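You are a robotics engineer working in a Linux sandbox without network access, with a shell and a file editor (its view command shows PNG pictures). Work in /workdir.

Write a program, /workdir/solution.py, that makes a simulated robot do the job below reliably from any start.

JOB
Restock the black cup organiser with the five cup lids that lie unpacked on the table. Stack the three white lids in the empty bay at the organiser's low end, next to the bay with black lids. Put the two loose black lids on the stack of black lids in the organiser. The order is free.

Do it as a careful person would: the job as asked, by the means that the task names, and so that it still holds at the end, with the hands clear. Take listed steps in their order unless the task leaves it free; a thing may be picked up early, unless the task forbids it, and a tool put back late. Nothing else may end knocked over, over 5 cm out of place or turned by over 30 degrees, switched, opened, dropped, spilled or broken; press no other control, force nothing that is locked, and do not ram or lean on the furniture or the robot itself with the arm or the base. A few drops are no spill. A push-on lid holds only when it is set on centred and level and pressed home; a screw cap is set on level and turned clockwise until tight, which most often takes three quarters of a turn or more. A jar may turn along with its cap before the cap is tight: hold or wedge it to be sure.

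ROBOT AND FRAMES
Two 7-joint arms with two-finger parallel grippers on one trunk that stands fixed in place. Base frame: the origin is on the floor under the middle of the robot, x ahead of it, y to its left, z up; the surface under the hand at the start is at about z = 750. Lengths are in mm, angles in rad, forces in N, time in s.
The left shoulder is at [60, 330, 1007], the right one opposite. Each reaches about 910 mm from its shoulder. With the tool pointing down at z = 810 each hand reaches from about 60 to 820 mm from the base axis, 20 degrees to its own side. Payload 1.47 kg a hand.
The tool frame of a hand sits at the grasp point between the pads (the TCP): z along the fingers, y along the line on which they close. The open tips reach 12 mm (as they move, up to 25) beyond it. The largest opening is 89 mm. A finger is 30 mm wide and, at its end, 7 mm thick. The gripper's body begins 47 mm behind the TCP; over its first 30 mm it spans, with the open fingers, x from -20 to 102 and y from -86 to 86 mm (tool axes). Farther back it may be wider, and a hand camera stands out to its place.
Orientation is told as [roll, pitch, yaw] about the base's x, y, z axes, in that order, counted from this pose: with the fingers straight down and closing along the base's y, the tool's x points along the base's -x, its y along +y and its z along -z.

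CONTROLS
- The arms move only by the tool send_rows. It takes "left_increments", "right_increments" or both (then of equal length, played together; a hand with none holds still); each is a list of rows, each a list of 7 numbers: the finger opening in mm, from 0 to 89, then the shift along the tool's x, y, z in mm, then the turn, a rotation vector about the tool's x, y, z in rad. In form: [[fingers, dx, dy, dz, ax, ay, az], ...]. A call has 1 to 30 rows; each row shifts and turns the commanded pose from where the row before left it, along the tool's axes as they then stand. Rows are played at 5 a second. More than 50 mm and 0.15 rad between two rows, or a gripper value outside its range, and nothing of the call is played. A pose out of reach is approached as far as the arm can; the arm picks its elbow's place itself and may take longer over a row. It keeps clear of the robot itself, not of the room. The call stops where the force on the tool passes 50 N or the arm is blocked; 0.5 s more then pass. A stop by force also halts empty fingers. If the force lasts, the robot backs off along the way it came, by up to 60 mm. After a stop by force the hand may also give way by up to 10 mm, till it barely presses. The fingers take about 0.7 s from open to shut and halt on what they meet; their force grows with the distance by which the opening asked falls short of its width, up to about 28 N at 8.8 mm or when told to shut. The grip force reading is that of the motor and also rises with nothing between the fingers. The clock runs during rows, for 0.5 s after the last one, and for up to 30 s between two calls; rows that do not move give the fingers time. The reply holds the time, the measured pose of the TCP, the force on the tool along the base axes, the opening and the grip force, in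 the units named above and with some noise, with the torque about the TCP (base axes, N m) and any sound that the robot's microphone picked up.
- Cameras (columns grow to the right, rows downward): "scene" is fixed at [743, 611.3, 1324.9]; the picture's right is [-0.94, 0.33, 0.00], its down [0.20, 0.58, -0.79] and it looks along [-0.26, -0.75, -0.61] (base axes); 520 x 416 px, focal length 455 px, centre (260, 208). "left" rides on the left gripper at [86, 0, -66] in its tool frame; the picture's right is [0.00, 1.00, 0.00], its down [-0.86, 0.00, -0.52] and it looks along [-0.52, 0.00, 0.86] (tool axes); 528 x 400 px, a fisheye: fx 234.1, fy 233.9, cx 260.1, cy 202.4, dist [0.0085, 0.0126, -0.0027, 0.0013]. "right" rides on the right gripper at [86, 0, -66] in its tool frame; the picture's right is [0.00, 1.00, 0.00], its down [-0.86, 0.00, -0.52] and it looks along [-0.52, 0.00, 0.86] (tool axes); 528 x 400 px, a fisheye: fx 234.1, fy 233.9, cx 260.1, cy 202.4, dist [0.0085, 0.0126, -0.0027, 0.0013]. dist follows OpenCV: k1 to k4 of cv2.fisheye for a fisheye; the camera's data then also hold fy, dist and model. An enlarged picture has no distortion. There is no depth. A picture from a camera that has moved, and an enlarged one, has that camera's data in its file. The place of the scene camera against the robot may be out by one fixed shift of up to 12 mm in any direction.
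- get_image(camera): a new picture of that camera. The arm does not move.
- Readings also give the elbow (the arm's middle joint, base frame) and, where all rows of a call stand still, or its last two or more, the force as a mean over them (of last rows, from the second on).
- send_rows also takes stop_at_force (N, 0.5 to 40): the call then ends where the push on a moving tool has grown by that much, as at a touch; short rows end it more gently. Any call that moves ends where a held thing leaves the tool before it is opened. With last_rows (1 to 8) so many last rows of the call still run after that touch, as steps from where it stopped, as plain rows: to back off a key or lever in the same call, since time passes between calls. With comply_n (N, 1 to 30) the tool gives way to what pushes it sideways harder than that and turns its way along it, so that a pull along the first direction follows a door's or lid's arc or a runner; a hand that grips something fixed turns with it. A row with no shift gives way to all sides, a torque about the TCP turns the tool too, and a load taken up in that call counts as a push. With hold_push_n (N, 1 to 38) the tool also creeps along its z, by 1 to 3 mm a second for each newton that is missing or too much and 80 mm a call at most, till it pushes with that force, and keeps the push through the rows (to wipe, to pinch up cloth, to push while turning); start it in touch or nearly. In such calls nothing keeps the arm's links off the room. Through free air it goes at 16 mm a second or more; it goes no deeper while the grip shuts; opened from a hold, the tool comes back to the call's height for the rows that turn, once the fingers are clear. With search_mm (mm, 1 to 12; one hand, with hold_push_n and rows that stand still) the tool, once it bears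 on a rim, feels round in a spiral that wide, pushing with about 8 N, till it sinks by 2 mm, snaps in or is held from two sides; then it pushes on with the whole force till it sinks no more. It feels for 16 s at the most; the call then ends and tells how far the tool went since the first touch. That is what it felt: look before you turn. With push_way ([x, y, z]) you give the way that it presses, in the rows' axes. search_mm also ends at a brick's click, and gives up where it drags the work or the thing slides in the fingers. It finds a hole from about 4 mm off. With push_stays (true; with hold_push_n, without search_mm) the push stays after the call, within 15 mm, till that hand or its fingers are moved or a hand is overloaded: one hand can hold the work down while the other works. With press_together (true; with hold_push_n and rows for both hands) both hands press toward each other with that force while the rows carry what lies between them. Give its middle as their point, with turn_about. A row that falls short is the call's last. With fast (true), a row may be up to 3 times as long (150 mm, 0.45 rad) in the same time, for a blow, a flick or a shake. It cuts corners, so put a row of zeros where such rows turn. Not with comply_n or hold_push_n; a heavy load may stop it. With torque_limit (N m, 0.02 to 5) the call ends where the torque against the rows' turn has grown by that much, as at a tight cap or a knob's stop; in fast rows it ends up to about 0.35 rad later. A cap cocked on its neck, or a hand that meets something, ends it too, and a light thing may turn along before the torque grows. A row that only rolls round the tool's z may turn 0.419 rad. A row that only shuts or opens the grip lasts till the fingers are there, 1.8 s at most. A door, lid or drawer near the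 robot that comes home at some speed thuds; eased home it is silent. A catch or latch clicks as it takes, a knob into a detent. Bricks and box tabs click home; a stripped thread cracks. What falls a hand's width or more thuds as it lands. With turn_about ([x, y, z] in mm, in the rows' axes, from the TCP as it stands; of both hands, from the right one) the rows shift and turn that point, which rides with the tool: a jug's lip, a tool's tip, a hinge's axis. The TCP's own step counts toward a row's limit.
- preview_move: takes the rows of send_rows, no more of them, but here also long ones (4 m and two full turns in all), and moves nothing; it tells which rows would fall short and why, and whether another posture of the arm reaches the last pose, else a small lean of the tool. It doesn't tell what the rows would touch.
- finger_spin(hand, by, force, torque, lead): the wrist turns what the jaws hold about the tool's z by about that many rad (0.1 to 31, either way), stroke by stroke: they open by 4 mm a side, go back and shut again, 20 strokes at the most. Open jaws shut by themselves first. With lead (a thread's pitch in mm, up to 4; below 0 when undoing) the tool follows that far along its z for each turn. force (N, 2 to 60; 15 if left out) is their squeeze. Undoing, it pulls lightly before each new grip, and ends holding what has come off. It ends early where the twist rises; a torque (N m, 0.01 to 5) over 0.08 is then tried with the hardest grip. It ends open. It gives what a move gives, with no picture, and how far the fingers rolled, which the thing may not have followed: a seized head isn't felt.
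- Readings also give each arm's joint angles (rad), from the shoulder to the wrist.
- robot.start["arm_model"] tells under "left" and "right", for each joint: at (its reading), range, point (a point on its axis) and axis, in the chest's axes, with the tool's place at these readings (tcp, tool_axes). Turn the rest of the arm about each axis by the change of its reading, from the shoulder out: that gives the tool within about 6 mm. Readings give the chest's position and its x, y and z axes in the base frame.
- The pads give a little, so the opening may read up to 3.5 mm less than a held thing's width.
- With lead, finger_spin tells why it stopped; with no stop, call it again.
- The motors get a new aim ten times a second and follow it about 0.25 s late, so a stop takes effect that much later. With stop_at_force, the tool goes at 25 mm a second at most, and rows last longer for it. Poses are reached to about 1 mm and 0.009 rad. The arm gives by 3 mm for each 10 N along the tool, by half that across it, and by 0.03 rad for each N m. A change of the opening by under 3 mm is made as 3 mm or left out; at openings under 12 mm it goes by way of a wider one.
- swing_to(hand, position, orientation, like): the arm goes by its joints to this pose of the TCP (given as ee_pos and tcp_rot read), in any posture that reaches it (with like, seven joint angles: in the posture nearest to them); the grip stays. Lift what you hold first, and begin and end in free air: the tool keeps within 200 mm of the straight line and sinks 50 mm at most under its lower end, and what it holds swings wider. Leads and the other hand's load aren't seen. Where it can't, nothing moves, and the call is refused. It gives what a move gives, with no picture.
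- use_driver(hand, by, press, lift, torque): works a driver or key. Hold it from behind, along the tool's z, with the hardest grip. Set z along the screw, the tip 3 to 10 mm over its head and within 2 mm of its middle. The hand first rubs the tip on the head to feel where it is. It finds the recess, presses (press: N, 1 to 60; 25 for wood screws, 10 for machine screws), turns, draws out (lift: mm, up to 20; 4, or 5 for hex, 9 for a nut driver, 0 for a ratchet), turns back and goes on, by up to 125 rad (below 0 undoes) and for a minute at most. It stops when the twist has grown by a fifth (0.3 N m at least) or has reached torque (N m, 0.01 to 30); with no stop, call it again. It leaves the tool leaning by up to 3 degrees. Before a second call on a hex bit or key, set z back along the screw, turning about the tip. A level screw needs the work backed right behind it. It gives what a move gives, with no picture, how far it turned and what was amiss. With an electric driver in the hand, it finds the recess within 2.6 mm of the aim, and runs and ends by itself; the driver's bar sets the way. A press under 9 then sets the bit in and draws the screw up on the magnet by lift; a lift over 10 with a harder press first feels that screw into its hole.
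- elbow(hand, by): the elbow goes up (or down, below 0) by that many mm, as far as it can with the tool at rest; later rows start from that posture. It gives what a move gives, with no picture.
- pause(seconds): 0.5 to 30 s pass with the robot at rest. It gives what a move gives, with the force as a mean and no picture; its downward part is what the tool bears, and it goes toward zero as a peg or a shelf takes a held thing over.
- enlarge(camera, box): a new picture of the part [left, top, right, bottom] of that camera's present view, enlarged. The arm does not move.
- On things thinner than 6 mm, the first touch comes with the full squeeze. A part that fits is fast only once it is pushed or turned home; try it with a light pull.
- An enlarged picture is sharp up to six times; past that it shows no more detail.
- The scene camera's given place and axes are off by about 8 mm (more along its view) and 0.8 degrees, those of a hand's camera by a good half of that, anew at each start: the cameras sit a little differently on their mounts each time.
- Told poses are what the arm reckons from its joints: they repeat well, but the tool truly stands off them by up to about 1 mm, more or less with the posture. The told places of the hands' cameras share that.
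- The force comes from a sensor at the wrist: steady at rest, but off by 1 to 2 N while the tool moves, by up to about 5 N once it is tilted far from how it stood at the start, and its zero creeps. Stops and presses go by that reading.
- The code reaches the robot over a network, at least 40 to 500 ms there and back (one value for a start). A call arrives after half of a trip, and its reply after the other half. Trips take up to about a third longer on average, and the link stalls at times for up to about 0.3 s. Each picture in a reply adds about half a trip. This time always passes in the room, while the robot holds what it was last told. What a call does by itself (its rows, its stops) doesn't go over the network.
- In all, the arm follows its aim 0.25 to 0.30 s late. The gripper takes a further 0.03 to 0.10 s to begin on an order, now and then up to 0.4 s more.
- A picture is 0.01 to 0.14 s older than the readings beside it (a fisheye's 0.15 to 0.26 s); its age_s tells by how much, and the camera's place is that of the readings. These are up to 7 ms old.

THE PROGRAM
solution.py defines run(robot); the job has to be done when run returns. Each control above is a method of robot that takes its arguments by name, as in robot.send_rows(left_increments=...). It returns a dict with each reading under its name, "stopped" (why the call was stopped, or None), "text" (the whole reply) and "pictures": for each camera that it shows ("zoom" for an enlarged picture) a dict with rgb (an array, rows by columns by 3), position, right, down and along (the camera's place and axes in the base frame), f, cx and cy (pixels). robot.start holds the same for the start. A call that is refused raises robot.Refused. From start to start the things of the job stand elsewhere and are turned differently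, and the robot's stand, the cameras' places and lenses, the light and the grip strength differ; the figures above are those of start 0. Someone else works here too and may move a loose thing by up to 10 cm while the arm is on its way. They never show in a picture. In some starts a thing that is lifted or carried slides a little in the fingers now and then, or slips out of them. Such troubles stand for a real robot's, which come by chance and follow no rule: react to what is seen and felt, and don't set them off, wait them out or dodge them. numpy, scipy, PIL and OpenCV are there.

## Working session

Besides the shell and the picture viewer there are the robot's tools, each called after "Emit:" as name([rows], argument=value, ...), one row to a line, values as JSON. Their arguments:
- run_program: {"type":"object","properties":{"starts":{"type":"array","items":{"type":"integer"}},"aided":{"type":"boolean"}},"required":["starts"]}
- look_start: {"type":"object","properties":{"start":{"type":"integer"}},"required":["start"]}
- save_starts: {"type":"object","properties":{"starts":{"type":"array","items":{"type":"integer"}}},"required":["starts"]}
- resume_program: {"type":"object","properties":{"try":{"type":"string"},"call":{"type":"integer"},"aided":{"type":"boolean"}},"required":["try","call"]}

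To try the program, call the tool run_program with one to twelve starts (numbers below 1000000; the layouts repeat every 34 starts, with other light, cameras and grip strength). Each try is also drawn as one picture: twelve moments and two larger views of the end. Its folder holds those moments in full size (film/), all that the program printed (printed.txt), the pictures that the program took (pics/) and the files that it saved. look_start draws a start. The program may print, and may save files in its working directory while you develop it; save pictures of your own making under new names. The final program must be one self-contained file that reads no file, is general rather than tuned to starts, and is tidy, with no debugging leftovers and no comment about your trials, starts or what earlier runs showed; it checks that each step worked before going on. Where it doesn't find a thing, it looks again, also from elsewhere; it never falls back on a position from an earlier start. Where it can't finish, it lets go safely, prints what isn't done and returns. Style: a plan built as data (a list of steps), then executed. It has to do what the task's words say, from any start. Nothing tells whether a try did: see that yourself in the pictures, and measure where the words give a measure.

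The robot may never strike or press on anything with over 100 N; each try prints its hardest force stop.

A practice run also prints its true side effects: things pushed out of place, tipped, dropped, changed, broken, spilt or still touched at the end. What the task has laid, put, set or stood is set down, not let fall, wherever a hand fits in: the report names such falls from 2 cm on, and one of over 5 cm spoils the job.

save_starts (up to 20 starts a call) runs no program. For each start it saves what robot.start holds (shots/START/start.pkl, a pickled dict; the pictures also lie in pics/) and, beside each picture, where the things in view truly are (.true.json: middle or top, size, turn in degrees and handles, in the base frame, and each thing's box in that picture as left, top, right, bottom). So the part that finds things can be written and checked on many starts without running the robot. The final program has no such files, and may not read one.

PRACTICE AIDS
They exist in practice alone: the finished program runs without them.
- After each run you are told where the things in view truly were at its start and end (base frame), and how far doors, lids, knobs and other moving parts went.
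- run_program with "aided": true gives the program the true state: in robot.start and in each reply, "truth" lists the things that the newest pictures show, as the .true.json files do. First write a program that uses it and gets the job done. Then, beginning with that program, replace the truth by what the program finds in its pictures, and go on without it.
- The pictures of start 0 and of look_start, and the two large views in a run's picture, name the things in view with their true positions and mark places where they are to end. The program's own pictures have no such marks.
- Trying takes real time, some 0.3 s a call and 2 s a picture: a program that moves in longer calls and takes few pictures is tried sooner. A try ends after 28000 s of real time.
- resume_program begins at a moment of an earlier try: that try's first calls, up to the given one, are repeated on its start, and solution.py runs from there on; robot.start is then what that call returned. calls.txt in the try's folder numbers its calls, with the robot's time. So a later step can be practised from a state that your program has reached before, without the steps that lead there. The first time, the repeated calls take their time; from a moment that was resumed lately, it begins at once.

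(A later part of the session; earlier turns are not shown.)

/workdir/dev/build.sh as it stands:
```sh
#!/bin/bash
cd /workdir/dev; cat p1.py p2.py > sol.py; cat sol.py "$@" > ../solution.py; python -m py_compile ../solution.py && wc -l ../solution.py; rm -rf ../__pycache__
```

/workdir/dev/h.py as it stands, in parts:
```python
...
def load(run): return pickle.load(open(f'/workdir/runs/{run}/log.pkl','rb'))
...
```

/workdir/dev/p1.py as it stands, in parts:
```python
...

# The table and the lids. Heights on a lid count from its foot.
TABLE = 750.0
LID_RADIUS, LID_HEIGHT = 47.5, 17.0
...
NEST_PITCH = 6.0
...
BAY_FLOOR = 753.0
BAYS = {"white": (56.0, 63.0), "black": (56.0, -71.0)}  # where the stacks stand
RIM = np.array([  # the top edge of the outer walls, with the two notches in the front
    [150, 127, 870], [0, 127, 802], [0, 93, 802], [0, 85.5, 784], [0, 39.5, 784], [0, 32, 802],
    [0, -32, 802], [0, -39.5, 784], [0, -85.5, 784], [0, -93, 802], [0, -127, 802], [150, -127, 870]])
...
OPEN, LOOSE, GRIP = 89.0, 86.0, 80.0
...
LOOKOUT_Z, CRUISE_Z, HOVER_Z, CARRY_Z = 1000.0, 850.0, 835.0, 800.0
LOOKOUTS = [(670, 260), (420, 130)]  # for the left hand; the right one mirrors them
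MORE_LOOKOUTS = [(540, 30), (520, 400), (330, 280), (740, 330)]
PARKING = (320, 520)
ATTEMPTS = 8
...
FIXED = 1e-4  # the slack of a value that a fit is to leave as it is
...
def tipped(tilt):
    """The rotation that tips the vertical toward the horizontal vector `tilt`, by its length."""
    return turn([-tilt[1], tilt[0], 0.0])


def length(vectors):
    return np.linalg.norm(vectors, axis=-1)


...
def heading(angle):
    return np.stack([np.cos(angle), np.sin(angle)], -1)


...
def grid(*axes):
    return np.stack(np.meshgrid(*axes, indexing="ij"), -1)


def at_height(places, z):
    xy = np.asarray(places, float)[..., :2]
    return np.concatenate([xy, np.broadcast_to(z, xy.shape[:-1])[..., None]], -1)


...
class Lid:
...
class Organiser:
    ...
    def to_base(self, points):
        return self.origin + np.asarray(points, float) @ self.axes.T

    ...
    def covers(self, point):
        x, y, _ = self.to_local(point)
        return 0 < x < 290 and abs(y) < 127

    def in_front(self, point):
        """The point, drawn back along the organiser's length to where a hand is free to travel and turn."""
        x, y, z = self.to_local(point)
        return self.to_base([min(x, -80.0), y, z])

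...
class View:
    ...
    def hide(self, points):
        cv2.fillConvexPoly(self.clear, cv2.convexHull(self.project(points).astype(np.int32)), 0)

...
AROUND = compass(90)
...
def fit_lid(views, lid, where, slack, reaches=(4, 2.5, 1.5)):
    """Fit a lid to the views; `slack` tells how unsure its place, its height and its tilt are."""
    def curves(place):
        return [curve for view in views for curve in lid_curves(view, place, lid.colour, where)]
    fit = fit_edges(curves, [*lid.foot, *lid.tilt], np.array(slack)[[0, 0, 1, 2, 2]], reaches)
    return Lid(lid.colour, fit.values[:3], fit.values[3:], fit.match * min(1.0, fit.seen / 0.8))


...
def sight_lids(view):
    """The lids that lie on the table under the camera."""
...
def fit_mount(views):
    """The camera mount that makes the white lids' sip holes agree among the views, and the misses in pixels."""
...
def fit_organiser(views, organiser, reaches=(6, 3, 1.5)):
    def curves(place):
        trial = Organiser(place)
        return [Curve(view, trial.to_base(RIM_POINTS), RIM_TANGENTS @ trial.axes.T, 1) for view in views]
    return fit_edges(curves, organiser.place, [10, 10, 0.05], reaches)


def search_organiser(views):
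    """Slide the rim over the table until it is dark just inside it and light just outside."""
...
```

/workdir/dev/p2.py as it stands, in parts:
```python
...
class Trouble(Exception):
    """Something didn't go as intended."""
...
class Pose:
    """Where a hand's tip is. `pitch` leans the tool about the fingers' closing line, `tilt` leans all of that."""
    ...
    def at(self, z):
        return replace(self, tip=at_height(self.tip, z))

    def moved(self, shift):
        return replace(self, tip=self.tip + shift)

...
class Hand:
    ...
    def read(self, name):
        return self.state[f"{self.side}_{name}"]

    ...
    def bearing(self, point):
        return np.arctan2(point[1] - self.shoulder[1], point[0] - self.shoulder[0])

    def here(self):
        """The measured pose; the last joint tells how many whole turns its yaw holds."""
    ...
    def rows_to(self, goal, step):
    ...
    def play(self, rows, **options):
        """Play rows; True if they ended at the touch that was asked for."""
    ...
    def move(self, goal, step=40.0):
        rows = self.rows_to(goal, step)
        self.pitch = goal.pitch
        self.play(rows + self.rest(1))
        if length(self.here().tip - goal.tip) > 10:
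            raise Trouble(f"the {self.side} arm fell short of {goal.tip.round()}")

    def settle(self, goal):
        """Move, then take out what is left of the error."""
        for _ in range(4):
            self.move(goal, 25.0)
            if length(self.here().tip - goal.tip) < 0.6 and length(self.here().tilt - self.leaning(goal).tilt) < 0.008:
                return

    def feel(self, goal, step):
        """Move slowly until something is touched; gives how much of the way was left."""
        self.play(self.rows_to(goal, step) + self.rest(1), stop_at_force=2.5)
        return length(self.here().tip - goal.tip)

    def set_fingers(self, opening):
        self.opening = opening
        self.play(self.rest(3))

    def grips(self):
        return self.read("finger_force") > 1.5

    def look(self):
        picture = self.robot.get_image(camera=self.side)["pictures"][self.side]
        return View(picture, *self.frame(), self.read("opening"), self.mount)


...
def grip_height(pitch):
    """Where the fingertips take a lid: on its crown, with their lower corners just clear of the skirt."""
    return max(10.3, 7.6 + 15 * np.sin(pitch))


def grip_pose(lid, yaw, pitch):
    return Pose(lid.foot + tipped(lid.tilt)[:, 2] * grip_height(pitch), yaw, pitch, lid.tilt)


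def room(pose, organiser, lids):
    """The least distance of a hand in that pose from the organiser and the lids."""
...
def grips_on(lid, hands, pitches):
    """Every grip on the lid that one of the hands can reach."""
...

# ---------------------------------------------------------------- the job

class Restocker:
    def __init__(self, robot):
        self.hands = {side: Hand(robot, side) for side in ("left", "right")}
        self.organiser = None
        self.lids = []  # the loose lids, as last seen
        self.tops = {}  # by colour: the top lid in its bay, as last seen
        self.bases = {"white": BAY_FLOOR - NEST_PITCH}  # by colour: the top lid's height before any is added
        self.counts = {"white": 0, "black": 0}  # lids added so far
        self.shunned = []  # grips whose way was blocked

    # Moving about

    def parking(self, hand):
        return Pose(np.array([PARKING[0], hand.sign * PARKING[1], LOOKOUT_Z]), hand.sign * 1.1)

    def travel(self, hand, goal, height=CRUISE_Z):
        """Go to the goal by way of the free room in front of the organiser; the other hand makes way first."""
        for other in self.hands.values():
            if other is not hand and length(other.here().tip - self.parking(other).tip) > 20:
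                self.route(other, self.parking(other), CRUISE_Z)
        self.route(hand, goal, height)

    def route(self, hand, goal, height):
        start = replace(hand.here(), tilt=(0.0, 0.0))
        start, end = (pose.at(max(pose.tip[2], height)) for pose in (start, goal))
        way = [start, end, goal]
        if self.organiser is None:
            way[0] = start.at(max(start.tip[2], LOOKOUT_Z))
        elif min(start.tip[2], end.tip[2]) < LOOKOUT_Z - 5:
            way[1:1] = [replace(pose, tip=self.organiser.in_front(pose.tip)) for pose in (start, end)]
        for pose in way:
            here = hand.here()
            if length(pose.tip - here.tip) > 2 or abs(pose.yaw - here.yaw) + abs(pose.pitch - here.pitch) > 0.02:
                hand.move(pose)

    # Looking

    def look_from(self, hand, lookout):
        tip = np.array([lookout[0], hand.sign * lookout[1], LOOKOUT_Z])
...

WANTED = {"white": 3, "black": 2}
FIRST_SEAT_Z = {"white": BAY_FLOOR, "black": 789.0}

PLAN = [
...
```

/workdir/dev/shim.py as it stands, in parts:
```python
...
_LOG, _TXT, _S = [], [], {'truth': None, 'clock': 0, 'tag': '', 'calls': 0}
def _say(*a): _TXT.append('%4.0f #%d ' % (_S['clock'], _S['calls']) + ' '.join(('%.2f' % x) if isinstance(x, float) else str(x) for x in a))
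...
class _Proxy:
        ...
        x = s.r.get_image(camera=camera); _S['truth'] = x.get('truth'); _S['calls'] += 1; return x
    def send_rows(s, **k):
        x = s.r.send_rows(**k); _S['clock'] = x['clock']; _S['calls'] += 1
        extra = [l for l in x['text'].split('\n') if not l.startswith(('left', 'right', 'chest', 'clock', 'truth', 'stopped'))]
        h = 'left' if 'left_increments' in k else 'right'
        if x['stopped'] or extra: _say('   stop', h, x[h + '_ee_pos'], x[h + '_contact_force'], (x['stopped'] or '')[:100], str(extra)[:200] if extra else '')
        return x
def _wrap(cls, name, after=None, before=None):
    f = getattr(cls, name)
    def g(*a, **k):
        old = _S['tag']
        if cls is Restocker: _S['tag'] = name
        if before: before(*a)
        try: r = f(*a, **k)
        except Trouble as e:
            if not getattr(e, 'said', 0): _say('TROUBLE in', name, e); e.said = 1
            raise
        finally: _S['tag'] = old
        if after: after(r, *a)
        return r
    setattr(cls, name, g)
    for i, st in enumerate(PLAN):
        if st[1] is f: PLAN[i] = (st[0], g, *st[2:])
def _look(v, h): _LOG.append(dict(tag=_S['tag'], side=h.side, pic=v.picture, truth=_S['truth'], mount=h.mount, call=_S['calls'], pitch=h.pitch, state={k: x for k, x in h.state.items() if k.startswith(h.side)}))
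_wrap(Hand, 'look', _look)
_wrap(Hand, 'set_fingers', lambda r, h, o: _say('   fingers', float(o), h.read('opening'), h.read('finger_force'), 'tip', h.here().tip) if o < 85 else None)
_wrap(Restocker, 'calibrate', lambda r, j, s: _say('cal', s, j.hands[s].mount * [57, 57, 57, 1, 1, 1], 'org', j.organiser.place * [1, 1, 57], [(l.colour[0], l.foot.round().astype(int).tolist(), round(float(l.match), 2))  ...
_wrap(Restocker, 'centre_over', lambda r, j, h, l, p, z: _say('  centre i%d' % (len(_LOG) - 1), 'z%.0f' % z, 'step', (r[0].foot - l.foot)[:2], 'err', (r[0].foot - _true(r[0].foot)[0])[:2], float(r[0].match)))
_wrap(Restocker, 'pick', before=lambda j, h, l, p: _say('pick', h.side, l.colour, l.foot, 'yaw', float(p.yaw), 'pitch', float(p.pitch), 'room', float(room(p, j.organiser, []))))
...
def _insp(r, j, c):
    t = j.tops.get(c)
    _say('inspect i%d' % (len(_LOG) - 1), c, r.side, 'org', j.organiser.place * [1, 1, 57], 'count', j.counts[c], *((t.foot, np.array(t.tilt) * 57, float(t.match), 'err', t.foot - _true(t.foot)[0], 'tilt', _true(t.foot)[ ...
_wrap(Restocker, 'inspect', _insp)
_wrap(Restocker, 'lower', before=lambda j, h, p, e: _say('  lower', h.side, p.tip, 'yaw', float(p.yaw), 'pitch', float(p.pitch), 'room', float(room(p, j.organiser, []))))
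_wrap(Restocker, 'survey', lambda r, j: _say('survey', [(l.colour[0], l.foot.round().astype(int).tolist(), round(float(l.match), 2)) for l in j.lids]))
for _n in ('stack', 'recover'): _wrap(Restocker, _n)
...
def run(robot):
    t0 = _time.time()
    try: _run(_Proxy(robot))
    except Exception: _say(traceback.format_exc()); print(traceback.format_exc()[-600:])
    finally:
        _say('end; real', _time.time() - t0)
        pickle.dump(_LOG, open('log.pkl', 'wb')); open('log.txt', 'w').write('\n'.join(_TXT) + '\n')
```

```bash
cd /workdir; python - <<'E'
import pickle,numpy as np
np.set_printoptions(precision=1,suppress=True,linewidth=200)
s=pickle.load(open('shots/0/start.pkl','rb'))
for side in ('left','right'):
    m=s['arm_model'][side]
    for k,v in m.items(): print(side,k,v)
for i in range(34):
    s=pickle.load(open(f'shots/{i}/start.pkl','rb'))
    print(i,np.array(s['left_joint angles']),np.array(s['left_elbow']).round(),np.array(s['right_joint angles']),np.array(s['right_elbow']).round())
E
```

```text
left at [0.68661, -0.20246, -0.2344, 2.18411, -0.05166, 1.15541, -2.66442]
left range [[-3.05433, 3.05433], [-2.02458, 2.05949], [-3.05433, 3.05433], [-0.05236, 3.15905], [-3.05433, 3.05433], [-1.65806, 3.10669], [-3.05433, 3.05433]]
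left point [[60.0, 330.0, 0.0], [60.0, 330.0, 0.0], [14.4, 367.3, 287.0], [60.8, 345.1, 297.3], [368.7, 190.3, 229.8], [368.7, 190.3, 229.8], [436.2, 155.4, 132.7]]
left axis [[0.0, 0.0, -1.0], [0.6339, 0.7734, 0.0], [0.1555, -0.1275, -0.9796], [0.4406, 0.8965, -0.0467], [-0.8125, 0.4204, 0.4039], [0.4597, 0.8881, 0.0005], [0.0001, -0.0006, 1.0]]
left slides [False, False, False, False, False, False, False]
left tcp [436.2, 155.5, -17.1]
left tool_axes [[-1.0, 0.0005, 0.0001], [0.0005, 1.0, 0.0006], [-0.0001, 0.0006, -1.0]]
right at [-0.86848, 0.74421, 1.46398, 1.6619, -0.74805, 1.43152, -2.4555]
right range [[-3.05433, 3.05433], [-2.02458, 2.05949], [-3.05433, 3.05433], [-0.05236, 3.15905], [-3.05433, 3.05433], [-1.65806, 3.10669], [-3.05433, 3.05433]]
right point [[60.0, -330.0, 0.0], [60.0, -330.0, 0.0], [188.2, -481.5, 215.6], [230.7, -450.9, 211.8], [532.7, -272.0, 220.5], [532.7, -272.0, 220.5], [591.6, -223.9, 123.5]]
right axis [[0.0, 0.0, 1.0], [0.7633, 0.646, 0.0], [0.4376, -0.517, 0.7357], [-0.3911, 0.6273, 0.6735], [0.7665, 0.627, -0.1388], [-0.6332, 0.774, -0.0003], [0.0002, -0.0002, -1.0]]
right slides [False, False, False, False, False, False, False]
right tcp [591.6, -223.9, -26.3]
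right tool_axes [[-1.0, 0.0004, -0.0002], [0.0004, 1.0, -0.0002], [0.0002, -0.0002, -1.0]]
0 [ 0.7 -0.2 -0.2  2.2 -0.1  1.2 -2.7] [  61.  345. 1304.] [-0.9  0.7  1.5  1.7 -0.7  1.4 -2.5] [ 231. -451. 1219.]
1 [ 1.2 -0.5 -0.8  2.1 -0.3  1.4 -2.6] [  57.  438. 1284.] [ 1.5 -0.3 -0.9  2.  -0.2  1.3 -2.5] [  93. -390. 1297.]
2 [ 1.1 -0.6 -0.6  2.1 -0.3  1.5 -2.6] [  23.  455. 1275.] [ 0.8 -0.3 -0.2  2.  -0.1  1.4 -2.5] [  37. -370. 1301.]
3 [ 1.8 -0.6 -1.3  2.1 -0.6  1.3 -2.4] [ 150.  473. 1252.] [-1.   0.6  1.5  1.8 -0.7  1.3 -2.5] [ 195. -455. 1241.]
4 [ 0.7 -0.4 -0.3  2.1 -0.1  1.3 -2.7] [  24.  376. 1299.] [ 0.8 -0.3 -0.2  2.1 -0.1  1.4 -2.5] [  36. -371. 1301.]
5 [ 1.  -0.5 -0.7  2.1 -0.3  1.5 -2.7] [  28.  442. 1281.] [ 0.6 -0.1 -0.   2.1 -0.   1.2 -2.6] [  81. -320. 1304.]
6 [ 1.2 -0.6 -0.7  2.1 -0.3  1.5 -2.5] [  45.  457. 1276.] [ 0.4  0.   0.1  1.9  0.   1.2 -2.6] [ 108. -304. 1300.]
7 [ 0.7 -0.4 -0.3  2.2 -0.1  1.4 -2.7] [  15.  382. 1297.] [ 1.4 -0.4 -0.9  2.1 -0.3  1.3 -2.4] [  87. -430. 1286.]
8 [ 1.4 -0.6 -1.   2.1 -0.5  1.4 -2.5] [  86.  478. 1264.] [-1.1  0.5  1.6  1.9 -0.6  1.3 -2.5] [ 174. -442. 1258.]
9 [ 0.7 -0.2 -0.2  2.  -0.1  1.3 -2.7] [  59.  347. 1304.] [ 1.4 -0.5 -0.8  2.1 -0.4  1.5 -2.4] [  80. -451. 1278.]
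10 [ 1.2 -0.4 -0.9  2.  -0.3  1.4 -2.7] [  71.  420. 1291.] [ 1.4 -0.4 -0.9  2.1 -0.3  1.3 -2.5] [  91. -411. 1292.]
11 [ 0.7 -0.2 -0.2  2.1 -0.   1.3 -2.6] [  64.  342. 1304.] [ 1.5 -0.3 -1.2  2.1 -0.3  1.2 -2.7] [ 100. -409. 1291.]
12 [ 0.6 -0.4 -0.3  2.2 -0.1  1.3 -2.7] [   7.  389. 1294.] [ 1.1 -0.4 -0.4  2.1 -0.1  1.4 -2.4] [  47. -398. 1297.]
13 [ 1.  -0.4 -0.6  2.  -0.2  1.4 -2.7] [  46.  414. 1292.] [ 0.5 -0.1  0.   2.   0.   1.3 -2.6] [  81. -316. 1304.]
14 [ 1.1 -0.6 -0.6  2.2 -0.4  1.5 -2.5] [  25.  471. 1267.] [ 0.3 -0.   0.1  2.   0.   1.1 -2.7] [ 106. -310. 1300.]
15 [ 0.6 -0.1 -0.4  2.1 -0.1  1.1 -2.9] [  83.  339. 1304.] [ 0.7 -0.1 -0.2  2.  -0.   1.2 -2.6] [  75. -331. 1304.]
16 [ 0.7 -0.2 -0.2  2.1 -0.1  1.2 -2.7] [  59.  347. 1304.] [ 1.7 -0.7 -1.2  2.  -0.6  1.4 -2.4] [ 133. -483. 1252.]
17 [ 0.7 -0.4 -0.3  2.1 -0.1  1.4 -2.7] [  22.  377. 1298.] [ 1.1 -0.4 -0.4  2.1 -0.1  1.4 -2.4] [  48. -392. 1298.]
18 [ 0.6 -0.5 -0.3  2.2 -0.1  1.4 -2.8] [  -4.  395. 1290.] [ 1.5 -0.3 -0.9  2.1 -0.2  1.2 -2.5] [  95. -388. 1297.]
19 [-0.5  0.3  0.7  1.7 -0.2  1.2 -2.8] [ 191.  360. 1273.] [ 1.4 -0.2 -1.1  2.1 -0.2  1.1 -2.8] [ 102. -369. 1299.]
20 [ 0.7 -0.2 -0.2  2.2 -0.1  1.2 -2.7] [  51.  353. 1304.] [ 0.9 -0.2 -0.4  2.1 -0.1  1.2 -2.6] [  77. -343. 1304.]
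21 [ 0.7 -0.1 -0.2  2.  -0.   1.3 -2.6] [  77.  330. 1304.] [ 1.3 -0.6 -0.8  2.1 -0.4  1.5 -2.4] [  62. -479. 1265.]
22 [ 1.9 -0.8 -1.5  1.8 -0.8  1.5 -2.5] [ 185.  511. 1207.] [ 0.9 -0.2 -0.4  2.1 -0.1  1.2 -2.6] [  76. -345. 1304.]
23 [ 1.7 -0.4 -1.2  2.1 -0.4  1.3 -2.5] [ 121.  432. 1280.] [ 1.4 -0.5 -0.8  2.  -0.4  1.5 -2.4] [  81. -447. 1280.]
24 [ 1.6 -0.5 -1.2  2.1 -0.5  1.3 -2.5] [ 110.  449. 1275.] [ 1.4 -0.6 -0.8  2.1 -0.4  1.5 -2.4] [  72. -465. 1272.]
25 [ 1.2 -0.5 -0.8  2.  -0.3  1.4 -2.7] [  56.  439. 1284.] [ 1.5 -0.3 -0.9  2.1 -0.3  1.3 -2.5] [  93. -398. 1295.]
26 [ 1.2 -0.4 -0.8  2.  -0.3  1.4 -2.7] [  58.  430. 1287.] [ 1.4 -0.5 -0.8  2.1 -0.4  1.4 -2.4] [  83. -449. 1279.]
27 [ 0.7 -0.3 -0.3  2.1 -0.1  1.3 -2.7] [  32.  370. 1301.] [-0.4  0.4  0.8  1.7 -0.3  1.2 -2.7] [ 201. -354. 1268.]
28 [ 1.3 -0.6 -1.   2.2 -0.5  1.3 -2.6] [  71.  470. 1270.] [ 1.5 -0.4 -0.9  2.  -0.3  1.4 -2.4] [  96. -404. 1293.]
29 [ 0.7 -0.2 -0.2  2.1 -0.1  1.3 -2.7] [  58.  348. 1304.] [-0.9  0.7  1.5  1.7 -0.7  1.4 -2.4] [ 230. -449. 1220.]
30 [ 1.3 -0.5 -0.9  2.1 -0.4  1.3 -2.6] [  71.  435. 1285.] [ 1.4 -0.5 -0.8  2.1 -0.4  1.4 -2.4] [  80. -456. 1276.]
31 [ 1.1 -0.5 -0.4  2.1 -0.2  1.4 -2.4] [  38.  414. 1292.] [ 2.  -0.7 -1.5  1.8 -0.7  1.4 -2.6] [ 182. -476. 1236.]
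32 [-0.5  0.5  0.9  1.6 -0.4  1.3 -2.7] [ 220.  367. 1255.] [ 1.4 -0.6 -0.8  2.1 -0.4  1.5 -2.4] [  71. -466. 1272.]
33 [ 0.7 -0.3 -0.3  2.2 -0.1  1.3 -2.7] [  32.  370. 1301.] [ 1.4 -0.4 -0.9  2.2 -0.3  1.3 -2.4] [  89. -421. 1289.]
```

```bash
cd /workdir/dev; cat > x1.py <<'E'

def run(robot):
    np.set_printoptions(precision=1, suppress=True, linewidth=200)
    job = Restocker(robot)
    def show(h, tag): print(tag, h.side[0], h.here().tip.round(), np.array(h.read('joint angles')), np.array(h.read('elbow')).round(), h.state['clock'])
    def swing(h):
        p = h.here(); b = h.bearing(p.tip)
        try:
            h.state = robot.swing_to(hand=h.side, position=h.read('ee_pos'), orientation=h.read('tcp_rot'), like=[-h.sign * b, 0, 0, 2, 0, 1.2, h.sign * (p.yaw - b) - np.pi])
        except robot.Refused as e: print('refused', e)
        show(h, 'swing')
    for h in job.hands.values():
        h.move(h.here().at(1000)); h.move(job.parking(h)); show(h, 'park'); swing(h)
    for h in job.hands.values():
        s = h.sign
        for x, y, z, yaw in ((670, 260, 1000, .4), (420, 130, 1000, 0), (480, 70, 850, .2), (480, 70, 850, 2.8), (370, 70, 850, 2.8), (480, 70, 950, 2.8), (320, 520, 1000, 1.1), (560, 120, 850, .6), (390, -128, 850, .6), (320, 200, 850, .6)):
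            h.move(Pose(np.array([x, s * y, z]), s * yaw)); show(h, 'mv')
        h.state = robot.elbow(hand=h.side, by=300); show(h, 'elbow')
        h.move(job.parking(h)); show(h, 'park')
E
./build.sh x1.py
```

```text
906 ../solution.py
```

Emit:
resume_program(try="009_start1", call=140, aided=true)

```text
start 1: the program crashed; ended at 173 s after 1 calls; force stops 0; side effects: none; picture: runs/011_start1/film.png
truly, at the start (base frame, mm): cup lid middle [535.0, 224.0, 758.0], turned -104.0 degrees; front left organiser bay top [696.0, 113.0, 753.0], turned -90.0 degrees; cup lid middle [478.0, 78.0, 758.0], turned -119.0 degrees; cup lid middle [390.0, -128.0, 758.0], turned 168.0 degrees; cup lid middle [517.0, -261.0, 758.0], turned 152.0 degrees; cup lid middle [680.0, 280.0, 758.0], turned -90.0 degrees; cup lid middle [696.0, -13.0, 785.0], turned 30.0 degrees; cup lid middle [696.0, -13.0, 791.0], turned 120.0 degrees; plastic bag middle [480.0, 448.0, 765.0]; wooden tray middle [478.0, 436.0, 758.0], turned -90.0 degrees
truly, at the end (base frame, mm): cup lid middle [565.0, 236.0, 758.0], turned -105.0 degrees; front left organiser bay top [696.0, 113.0, 753.0], turned -90.0 degrees; cup lid middle [696.0, 121.0, 761.0], turned -119.0 degrees; cup lid middle [390.0, -128.0, 758.0], turned 168.0 degrees; cup lid middle [517.0, -261.0, 758.0], turned 152.0 degrees; front right organiser bay top [695.0, -13.0, 753.0], turned -90.0 degrees; cup lid middle [680.0, 280.0, 758.0], turned -90.0 degrees; cup lid middle [696.0, -13.0, 779.0], turned -60.0 degrees; cup lid middle [696.0, -13.0, 785.0], turned 30.0 degrees; cup lid middle [696.0, -13.0, 791.0], turned 120.0 degrees; sponge middle [385.0, -870.0, 766.0]
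Traceback (most recent call last):
  File "solution.py", line 900, in run
    h.move(h.here().at(1000)); h.move(job.parking(h)); show(h, 'park'); swing(h)
    ~~~~~~^^^^^^^^^^^^^^^^^^^
  File "solution.py", line 496, in move
    raise Trouble(f"the {self.side} arm fell short of {goal.tip.round()}")
<run_path>.Trouble: the left arm fell short of [ 405. -104. 1000.]
```

```bash
cd /workdir/dev; python - <<'E'
s=open('x1.py').read()
s=s.replace("h.move(h.here().at(1000)); h.move(job.parking(h)); show(h, 'park'); swing(h)","h.pitch = 0.136 if h.sign > 0 else 0; h.play(h.rows_to(h.here().at(1000), 40)); show(h, 'up'); swing(h); h.move(job.parking(h)); show(h, 'park')")
open('x1.py','w').write(s)
E
./build.sh x1.py
```

```text
906 ../solution.py
```

Emit:
resume_program(try="009_start1", call=140, aided=true)

```text
start 1: the program ran to its end; ended at 250 s after 30 calls; force stops 0; side effects: none; picture: runs/012_start1/film.png
truly, at the start (base frame, mm): cup lid middle [535.0, 224.0, 758.0], turned -104.0 degrees; front left organiser bay top [696.0, 113.0, 753.0], turned -90.0 degrees; cup lid middle [478.0, 78.0, 758.0], turned -119.0 degrees; cup lid middle [390.0, -128.0, 758.0], turned 168.0 degrees; cup lid middle [517.0, -261.0, 758.0], turned 152.0 degrees; cup lid middle [680.0, 280.0, 758.0], turned -90.0 degrees; cup lid middle [696.0, -13.0, 785.0], turned 30.0 degrees; cup lid middle [696.0, -13.0, 791.0], turned 120.0 degrees; plastic bag middle [480.0, 448.0, 765.0]; wooden tray middle [478.0, 436.0, 758.0], turned -90.0 degrees
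truly, at the end (base frame, mm): cup lid middle [565.0, 236.0, 758.0], turned -105.0 degrees; front left organiser bay top [696.0, 113.0, 753.0], turned -90.0 degrees; cup lid middle [696.0, 121.0, 761.0], turned -119.0 degrees; cup lid middle [390.0, -128.0, 758.0], turned 168.0 degrees; cup lid middle [517.0, -261.0, 758.0], turned 152.0 degrees; front right organiser bay top [695.0, -13.0, 753.0], turned -90.0 degrees; cup lid middle [680.0, 280.0, 758.0], turned -90.0 degrees; cup lid middle [696.0, -13.0, 779.0], turned -60.0 degrees; cup lid middle [696.0, -13.0, 785.0], turned 30.0 degrees; cup lid middle [696.0, -13.0, 791.0], turned 120.0 degrees; plastic bag middle [480.0, 448.0, 765.0]; wooden tray middle [478.0, 436.0, 758.0], turned -90.0 degrees; sponge middle [385.0, -870.0, 766.0]
0.9  0.3  0.1  1.8 -0.2  1.1 -1.5] [ 144.  219. 1270.] 176.2
park l [318. 521. 998.] [ 0.3 -0.8 -0.7  2.4 -0.5  1.4 -2.2] [ -95.  413. 1247.] 180.3
up r [ 319. -520. 1000.] [ 1.  -1.4 -0.9  2.3 -0.9  2.  -1.7] [ -52. -594. 1086.] 181.7
swing r [ 319. -520.  999.] [-0.3 -0.6 -0.2  2.4 -0.1  1.3 -2.5] [ -49. -307. 1283.] 183.9
park r [ 320. -520. 1001.] [-0.3 -0.6 -0.2  2.4 -0.1  1.3 -2.5] [ -49. -307. 1283.] 184.9
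mv l [669. 259. 999.] [ 0.6  0.6 -0.7  1.2  0.4  1.5 -2.8] [ 244.  254. 1228.] 188.0
mv l [ 419.  131. 1000.] [ 1.1 -0.3 -0.5  2.1 -0.1  1.2 -2.5] [  66.  370. 1302.] 190.4
mv l [480.  70. 849.] [ 1.   0.2 -0.5  2.1  0.1  0.8 -2.5] [ 141.  246. 1281.] 192.2
mv l [480.  70. 850.] [ 1.4  0.3 -0.9  2.1  0.3  0.9 -0. ] [ 122.  216. 1275.] 197.4
mv l [370.  70. 850.] [ 1.6 -0.1 -0.9  2.4 -0.1  0.8  0.4] [ 101.  324. 1302.] 198.8
mv l [480.  71. 950.] [ 1.5  0.2 -1.   1.9  0.2  1.1  0.1] [ 108.  259. 1292.] 200.3
mv l [ 319.  520. 1000.] [ 1.  -1.4 -0.9  2.3 -0.9  1.9 -1.7] [ -64.  583. 1102.] 204.3
mv l [559. 119. 851.] [ 2.5 -1.1 -1.7  1.8 -1.1  1.4 -1.5] [ 296.  452. 1142.] 207.8
mv l [ 394. -122.  850.] [ 3.1 -1.2 -1.6  1.7 -1.2  1.5 -0.9] [ 340.  301. 1102.] 210.8
mv l [320. 200. 849.] [ 1.8 -1.5 -1.2  2.7 -1.2  1.6 -1.1] [ 179.  598. 1059.] 213.4
elbow l [320. 200. 850.] [ 0.9 -0.5 -0.5  2.8 -0.3  0.8 -1.8] [  16.  429. 1284.] 215.2
park l [ 319.  519. 1000.] [ 0.4 -0.8 -0.8  2.4 -0.5  1.5 -2.1] [-100.  438. 1234.] 218.6
mv r [ 669. -258. 1001.] [ 0.1  0.5  0.1  1.2 -0.   1.4 -2.6] [ 247. -313. 1238.] 221.6
mv r [ 420. -130.  999.] [ 0.2 -0.2  0.2  2.1  0.1  1.2 -2.7] [  40. -322. 1304.] 224.0
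mv r [480. -69. 849.] [ 0.3  0.2  0.3  2.1 -0.1  0.8 -2.3] [ 165. -285. 1282.] 225.8
mv r [480. -70. 850.] [ 0.5  0.2  0.   2.1 -0.   0.8  0.2] [ 157. -273. 1283.] 231.0
mv r [370. -70. 850.] [ 0.6 -0.1  0.1  2.4  0.   0.8  0.4] [  85. -306. 1303.] 232.3
mv r [481. -69. 950.] [ 0.5  0.1  0.1  1.9 -0.   1.1  0.2] [ 127. -290. 1294.] 233.9
mv r [ 321. -522.  998.] [ 0.3 -0.8 -0.7  2.4 -0.5  1.4 -2.2] [ -91. -420. 1247.] 237.7
mv r [ 561. -120.  850.] [ 0.8  0.4 -0.5  1.9  0.2  0.9 -2.3] [ 183. -229. 1259.] 241.1
mv r [390. 129. 850.] [ 1.3  0.4 -0.4  1.8  0.2  0.9 -1.7] [ 128. -173. 1251.] 243.6
mv r [ 320. -200.  851.] [ 1.  -0.5 -0.6  2.8 -0.4  0.9 -1.8] [  22. -441. 1281.] 246.2
elbow r [ 320. -200.  851.] [ 0.9 -0.5 -0.4  2.8 -0.3  0.8 -1.9] [  12. -423. 1286.] 247.2
park r [ 320. -520. 1001.] [ 0.4 -0.8 -0.7  2.4 -0.5  1.4 -2.2] [ -95. -426. 1242.] 249.8
```

```bash
cd /workdir/dev; cp p2.py p2_old.py; cp p1.py p1_old.py; python - <<'E'
s=open('p1.py').read()
s=s.replace('''# The table and the lids.''','''WANTED = {"white": 3, "black": 2}

# The table and the lids.''')
s=s.replace("PARKING = (320, 520)","PARKING = (480, 520)")
open('p1.py','w').write(s)

s=open('p2.py').read()
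s=s.replace('''    def set_fingers(self, opening):''','''    def twist(self):
        """How far the upper arm has rolled; the further, the nearer the shoulder comes to its stops."""
        return abs(self.read("joint angles")[2])

    def untwist(self):
        """Take the posture with the elbow on top; the tool has to be in free air."""
        pose = self.here()
        bearing = self.bearing(pose.tip)
        like = [-self.sign * bearing, 0.0, 0.0, 2.0, 0.0, 1.2, self.sign * (pose.yaw - bearing) - np.pi]
        self.state = self.robot.swing_to(hand=self.side, position=self.read("ee_pos"),
                                         orientation=self.read("tcp_rot"), like=like)

    def set_fingers(self, opening):''')
i=s.index('# ---------------------------------------------------------------- the job')
s=s[:i]+'''# ---------------------------------------------------------------- the job

class Restocker:
    def __init__(self, robot):
        self.hands = {side: Hand(robot, side) for side in ("left", "right")}
        self.organiser = None
        self.lids = []  # the loose lids, as last seen
        self.tops = {}  # by colour: the top lid in its bay, as last seen
        self.stock = {"white": 0}  # by colour: how many lids its bay held at first
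        self.shunned = []  # grips whose way was blocked

    # Moving about

    def park(self, hand):
        parking = Pose(np.array([PARKING[0], hand.sign * PARKING[1], LOOKOUT_Z]), hand.sign * 1.1)
        if length(hand.here().tip - parking.tip) > 20:
            self.route(hand, parking, CRUISE_Z)
        if hand.twist() > 0.5:
            hand.untwist()

    def park_both(self):
        for hand in self.hands.values():
            self.park(hand)

    def travel(self, hand, goal, height=CRUISE_Z):
        """Go to the goal by way of the free room in front of the organiser; the other hand makes way first."""
        for other in self.hands.values():
            if other is not hand or (hand.load is None and hand.twist() > 1.1):
                self.park(other)
        self.route(hand, goal, height)

    def route(self, hand, goal, height):
        start = replace(hand.here(), tilt=(0.0, 0.0))
        start, end = (pose.at(max(pose.tip[2], height)) for pose in (start, goal))
        way = [start, end, goal]
        if self.organiser is None:
            way[0] = start.at(max(start.tip[2], LOOKOUT_Z))
        elif min(start.tip[2], end.tip[2]) < LOOKOUT_Z - 5:
            way[1:1] = [replace(pose, tip=self.organiser.in_front(pose.tip)) for pose in (start, end)]
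        for pose in way:
            here = hand.here()
            if length(pose.tip - here.tip) > 3 or abs(pose.yaw - here.yaw) + abs(pose.pitch - here.pitch) > 0.02:
                hand.move(pose)

    # Looking

    def look_from(self, hand, lookout):
        tip = np.array([lookout[0], hand.sign * lookout[1], LOOKOUT_Z])
        self.travel(hand, Pose(tip, hand.bearing(tip) + hand.sign * 0.5))
        return hand.look()

    def note_lids(self, view):
        """Add what the view shows to the loose lids; gives those that it shows."""
        seen = [lid for lid in sight_lids(view) if not self.organiser.covers(lid.foot)]
        self.lids = seen + [old for old in self.lids if all(length((old.foot - lid.foot)[:2]) > 50 for lid in seen)]
        return seen

    def forget(self, lid):
        self.lids = [other for other in self.lids if length((other.foot - lid.foot)[:2]) > 50]

    def stacked(self, colour):
        """How many lids the bay of that colour held when it was last seen."""
        return 1 + round((self.tops[colour].foot[2] - BAY_FLOOR) / NEST_PITCH) if colour in self.tops else 0

    def missing(self, colour):
        """How many lids of that colour are still to be put away."""
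        return max(0, WANTED[colour] - self.stacked(colour) + self.stock.get(colour, 0))

    def loose(self, colour):
        """The likeliest loose lids of that colour, no more than are still to be put away."""
        lids = sorted((lid for lid in self.lids if lid.colour == colour), key=lambda lid: -lid.match)
        return lids[:self.missing(colour)]

    def survey(self, colour):
        """Look over the table until all lids of that colour that are still to be put away have been seen."""
        self.lids = [lid for lid in self.lids if lid.colour != colour]
        for lookouts in (LOOKOUTS, MORE_LOOKOUTS):
            for hand in self.hands.values():
                for lookout in lookouts:
                    self.note_lids(self.look_from(hand, lookout))
                if len(self.loose(colour)) == self.missing(colour):
                    return

    def find_organiser(self, hand):
        views = []
        for lookout in LOOKOUTS + MORE_LOOKOUTS:
            views.append(self.look_from(hand, lookout))
            fit = search_organiser(views)
            if len(views) >= len(LOOKOUTS) and fit.match > 0.4:
                self.organiser = Organiser(fit.values)
                return views
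        raise Trouble("the organiser was not found")

    def track_organiser(self, views):
        """Measure the organiser again; gives how far the middle of its bays has moved."""
        fit, before = fit_organiser(views, self.organiser), self.organiser.to_base([56, 0, 0])
        if fit.match < 0.5:
            raise Trouble("the organiser is not where it was")
        self.organiser = Organiser(fit.values)
        return self.organiser.to_base([56, 0, 0]) - before

    def calibrate(self, side):
        """Find the organiser and the lids, and measure the hand's camera by viewing a white lid from many sides."""
        hand = self.hands[side]
        views = self.find_organiser(hand)
        for view in views:
            self.note_lids(view)
        if not self.loose("white"):
            self.survey("white")
            raise Trouble("no white lid was in sight")
        lid = min(self.loose("white"), key=lambda lid: length(lid.foot[:2] - [470, hand.sign * 60]))
        for x, y, z, yaw in ((0, 0, 850, 0.7), (0, 0, 850, 2.0), (0, 0, 850, 3.3), (-50, 90, 850, 3.3),
                             (-110, 0, 850, 3.3), (-50, -90, 850, 3.3), (0, 0, 950, 3.3)):
            tip = self.organiser.in_front(at_height(lid.foot[:2] + [x, y], z))
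            self.travel(hand, Pose(tip, hand.bearing(lid.foot) + hand.sign * yaw))
            views.append(hand.look())
        mount, misses = fit_mount(views)
        if (misses < 0.8).sum() < 8:
            raise Trouble(f"the {side} camera's views don't agree")
        hand.mount = mount
        self.track_organiser(views)
        for view in views:
            self.note_lids(view)

    def next_seat(self, colour):
        """Where the next lid of that colour is to lie."""
        place = self.tops[colour].foot if colour in self.tops else self.organiser.to_base([*BAYS[colour], 0.0])
        return Lid(colour, at_height(place, BAY_FLOOR + NEST_PITCH * self.stacked(colour)))

    def placing_grip(self, colour, hands):
        """The hand and pose that leave most room for the fingers in the bay, with little lean."""
        seat = self.next_seat(colour)
        if colour not in self.stock:  # its height is not known yet
            seat.foot[2] = RIM[:, 2].min()
        options = [(hand, pose) for hand, pose in grips_on(seat, hands, np.arange(0, 0.36, 0.035))
                   if np.cos(pose.yaw - self.organiser.place[2]) > 0.35]
        if not options:
            raise Trouble(f"the {colour} lids' bay is out of reach")
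        return max(options, key=lambda grip: min(room(grip[1], self.organiser, []), 8.0) - 4 * grip[1].pitch)

    def inspect(self, colour):
        """Measure the organiser and the top lid in a bay, with the hand that works there."""
        hand, pose = self.placing_grip(colour, self.hands.values())
        hand.opening = LOOSE
        self.travel(hand, pose.at(pose.tip[2] + 70))
        views = [hand.look()]
        hand.move(pose.at(895.0).moved(at_height(60 * heading(pose.yaw), 0.0)))
        views.append(hand.look())
        self.track_organiser(views)
        guesses = [Lid(colour, self.organiser.to_base([BAYS[colour][0], BAYS[colour][1] + y, z]))
                   for y in (-12, 0, 10) for z in BAY_FLOOR + np.arange(0, 50, 12)]
        top = max((fit_lid(views, lid, "bay", (6, 10, 0.1), (7, 4, 2)) for lid in guesses), key=lambda lid: lid.match)
        top = fit_lid(views, top, "bay", (6, 10, 0.1))
        if top.match > 0.5:
            self.tops[colour] = top
            self.stock.setdefault(colour, self.stacked(colour))
        elif colour == "black" or colour in self.tops:
            raise Trouble(f"the {colour} stack doesn't show")

    # Handling a lid

    def picking_grip(self, lid, hands, pitches, liked_yaw=None):
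        """The hand and pose that take the lid clear of all else, or None."""
        others = [other for other in self.lids if 50 < length((other.foot - lid.foot)[:2]) < 200]

        def merit(grip):
            hand, pose = grip
            turning = pose.yaw - (hand.bearing(lid.foot) + hand.sign if liked_yaw is None else liked_yaw)
            return min(room(pose, self.organiser, others), 15.0) - 25 * pose.pitch - abs(turning)

        options = [(hand, pose) for hand, pose in grips_on(lid, hands, pitches)
                   if not any(length(pose.tip - bad.tip) < 8 and abs(np.sin(pose.yaw - bad.yaw)) < 0.5
                              for bad in self.shunned)]
        best = max(options, key=merit, default=None)
        return best if best and room(best[1], self.organiser, others) > 3 else None

    def centre_over(self, hand, lid, pose):
        """Hover over the lid and measure it again; gives it and the grip on it."""
        self.travel(hand, pose.at(HOVER_Z))
        view = hand.look()
        self.forget(lid)
        seen = [other for other in self.note_lids(view) if other.colour == lid.colour]
        found = min(seen, key=lambda other: length(other.foot - lid.foot), default=None)
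        if found is None or length((found.foot - lid.foot)[:2]) > 15:
            raise Trouble(f"the {lid.colour} lid is not where it was")
        found = fit_lid([view], replace(found, foot=at_height(found.foot, TABLE)), "table", (10, FIXED, FIXED))
        return found, grip_pose(found, pose.yaw, pose.pitch)

    def pick(self, hand, lid, pose):
        hand.opening = OPEN
        lid, pose = self.centre_over(hand, lid, pose)
        hand.settle(pose.moved([0, 0, 15]))
        close_up = fit_lid([hand.look()], lid, "table", (10, FIXED, FIXED))
        if close_up.match < 0.25 or length(close_up.foot - lid.foot) > 5:
            raise Trouble(f"the {lid.colour} lid has moved")
        if hand.feel(pose, 2.5) > 2.5:
            self.shunned.append(pose)
            raise Trouble("the fingers met something beside the lid")
        for squeeze in (0, 3):
            hand.set_fingers(GRIP - 0.9 * (grip_height(pose.pitch) - grip_height(0)) - squeeze)
            if hand.read("finger_force") > 3:
                self.forget(lid)
                hand.load = lid
                hand.move(pose.at(CARRY_Z), 15.0)
                return
        raise Trouble("the fingers closed on nothing")

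    def check_load(self, hand):
        """See how the lid sits in the fingers; gives its foot from the tip, and the view."""
        view, pose = hand.look(), hand.here()
        axes, due = tipped(pose.tilt), np.array([0, 0, -grip_height(pose.pitch)])
        lid = fit_lid([view], Lid(hand.load.colour, pose.tip + axes @ due, pose.tilt), "hand", (4, 2, 0.1))
        offset = (lid.foot - pose.tip) @ axes
        if not hand.grips() or lid.match < 0.35:
            raise Trouble("the lid is not in the fingers as it should be")
        if length((offset - due)[:2]) > 4 or length(lid.tilt - pose.tilt) > 0.08:
            raise Trouble("the lid has shifted in the fingers")
        view.hide(lid.foot + at_height(AROUND * (LID_RADIUS + 6), 5.0))
        return offset, view

    def lower(self, hand, pose, early):
        """Lower the lid until it rests, which it may do at most `early` above the pose, and let go."""
        if hand.feel(pose.moved([0, 0, 9]), 4.0) < 2:
            hand.settle(pose.moved([0, 0, 9]))
            hand.feel(pose.moved([0, 0, -4]), 1.5)
        if hand.here().tip[2] > pose.tip[2] + early:
            raise Trouble("the lid met something on its way down")
        hand.set_fingers(LOOSE)
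        hand.load = None
        hand.move(pose.moved([0, 0, 40]), 12.0)

    def set_aside(self, hand):
        """Set the held lid down on a free spot in front of the organiser, where either hand gets at it."""
        spots = self.organiser.to_base(at_height(grid(np.arange(-120, -330, -20), np.arange(-120, 121, 20)), TABLE))
        liked = np.array([500, 0, TABLE])
        spot = max(spots.reshape(-1, 3), key=lambda spot: min([130, *(length(spot - lid.foot) for lid in self.lids)])
                   - 0.05 * length(spot - liked))
        lid = Lid(hand.load.colour, spot, match=1.0)
        yaws = hand.yaws(spot)
        pose = grip_pose(lid, np.clip(hand.here().yaw, yaws.min(), yaws.max()), hand.pitch)
        self.travel(hand, pose.at(CARRY_Z), CARRY_Z)
        self.lower(hand, pose, 25.0)
        self.lids.append(lid)
        return lid

    def stow(self, hand, pose):
        """Carry the held lid to its bay and set it down there."""
        seat = self.next_seat(hand.load.colour).foot
        self.travel(hand, replace(pose, tip=self.organiser.in_front(at_height(seat, CARRY_Z))), CARRY_Z)
        self.check_load(hand)
        self.travel(hand, pose.at(CRUISE_Z - 5), CRUISE_Z - 5)
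        offset, view = self.check_load(hand)
        if length(self.track_organiser([view])) > 3:
            raise Trouble("the organiser has moved")
        pose = replace(pose, tip=seat - offset)
        hand.settle(pose.at(CRUISE_Z - 5))
        self.lower(hand, pose, 8.0)

    def fetch(self, colour):
        """Put one loose lid on its stack; if the hand that works there can't take it, by way of a free spot."""
        if len(self.loose(colour)) < self.missing(colour):
            self.survey(colour)
        if not self.loose(colour):
            raise Trouble(f"no loose {colour} lid was found")
        hand, placing = self.placing_grip(colour, self.hands.values())
        lid = min(self.loose(colour), key=lambda lid: length(lid.foot - self.organiser.in_front(placing.tip)))
        grip = self.picking_grip(lid, [hand], [placing.pitch], placing.yaw)
        if grip is None:
            grip = self.picking_grip(lid, self.hands.values(), np.arange(0, 0.56, 0.05))
            if grip is None:
                raise Trouble(f"no hand gets at the {colour} lid at {lid.foot[:2].round()}")
            self.pick(grip[0], lid, grip[1])
            lid = self.set_aside(grip[0])
            grip = self.picking_grip(lid, [hand], [placing.pitch], placing.yaw)
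            if grip is None:
                raise Trouble(f"there is no room to take the {colour} lid")
        self.pick(hand, lid, grip[1])
        self.stow(hand, placing)

    def stack(self, colour):
        """Put the loose lids of that colour away, and see the stack grow with each."""
        for _ in range(ATTEMPTS):
            self.inspect(colour)
            if not self.missing(colour):
                return
            self.fetch(colour)
        raise Trouble(f"the {colour} stack doesn't grow")

    def recover(self):
        """Get the hands empty after trouble."""
        for hand in self.hands.values():
            if hand.load is not None and hand.grips():
                if self.organiser.covers(hand.here().tip):
                    hand.move(hand.here().at(CRUISE_Z), 12.0)
                self.set_aside(hand)
            hand.load = None
            if hand.opening < LOOSE:
                hand.set_fingers(LOOSE)


@dataclass
class Step:
    name: str
    action: object
    arguments: tuple = ()
    vital: bool = False  # the steps after it can't do without it


PLAN = [
    Step("bring the arms into their working posture", Restocker.park_both, vital=True),
    Step("measure the right camera", Restocker.calibrate, ("right",), vital=True),
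    Step("measure the left camera", Restocker.calibrate, ("left",), vital=True),
    Step("stack the white lids", Restocker.stack, ("white",)),
    Step("stack the black lids", Restocker.stack, ("black",)),
    Step("check the white stack again", Restocker.stack, ("white",)),
]
LAST_STEP = Step("take the hands away", Restocker.park_both)


def attempt(robot, job, step):
    """Do a step, starting over with empty hands after each trouble; True if it worked."""
    for _ in range(ATTEMPTS):
        try:
            job.recover()
            step.action(job, *step.arguments)
            return True
        except (Trouble, robot.Refused) as trouble:
            print(f"{step.name}: {trouble}")
    return False


def run(robot):
    job, undone = Restocker(robot), []
    for step in PLAN:
        if any(failed.vital for failed in undone) or not attempt(robot, job, step):
            undone.append(step)
    if not attempt(robot, job, LAST_STEP):
        undone.append(LAST_STEP)
    print("Not done: " + "; ".join(step.name for step in undone) if undone else "All five lids are stacked.")
'''
open('p2.py','w').write(s)

s=open('shim.py').read()
s=s.replace('''    for i, st in enumerate(PLAN):
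        if st[1] is f: PLAN[i] = (st[0], g, *st[2:])''','''    for st in PLAN:
        if st.action is f: st.action = g''')
s=s.replace('''        h = 'left' if 'left_increments' in k else 'right'
''','''        h = 'left' if 'left_increments' in k else 'right'
        extra += [l for l in x['text'].split('\\n') if 'out of reach' in l]
        _S['jmax'] = np.maximum(_S.get('jmax', 0), np.abs(x[h + '_joint angles']))
''')
s=s.replace('''    def send_rows(s, **k):''','''    def swing_to(s, **k):
        x = s.r.swing_to(**k); _S['clock'] = x['clock']; _S['calls'] += 1; _say('   swing', k['hand'], np.array(x[k['hand'] + '_joint angles'])); return x
    def send_rows(s, **k):''')
s=s.replace("lambda r, j, h, l, p, z: _say('  centre i%d' % (len(_LOG) - 1), 'z%.0f' % z, 'step'","lambda r, j, h, l, p: _say('  centre i%d' % (len(_LOG) - 1), 'step'")
s=s.replace("c, r.side, 'org', j.organiser.place * [1, 1, 57], 'count', j.counts[c]","c, 'org', j.organiser.place * [1, 1, 57], 'n', j.stacked(c)")
s=s.replace("lambda r, j: _say('survey'","lambda r, j, c: _say('survey'")
s=s.replace("_say('   fingers', float(o), h.read('opening'), h.read('finger_force'), 'tip', h.here().tip)","_say('   fingers', float(o), h.read('opening'), h.read('finger_force'), 'tip', h.here().tip, 'closeup', float(_S['fit'].match), _S['fit'].foot - h.here().tip)")
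s=s.replace("_say('end; real', _time.time() - t0)","_say('end; real', _time.time() - t0, 'jmax', _S.get('jmax'))")
s=s.replace("(x['stopped'] or '')[:100]","('touch' if 'as was asked' in (x['stopped'] or '') else (x['stopped'] or '')[15:75])")
open('shim.py','w').write(s)
E
./build.sh shim.py
```

```text
987 ../solution.py
```

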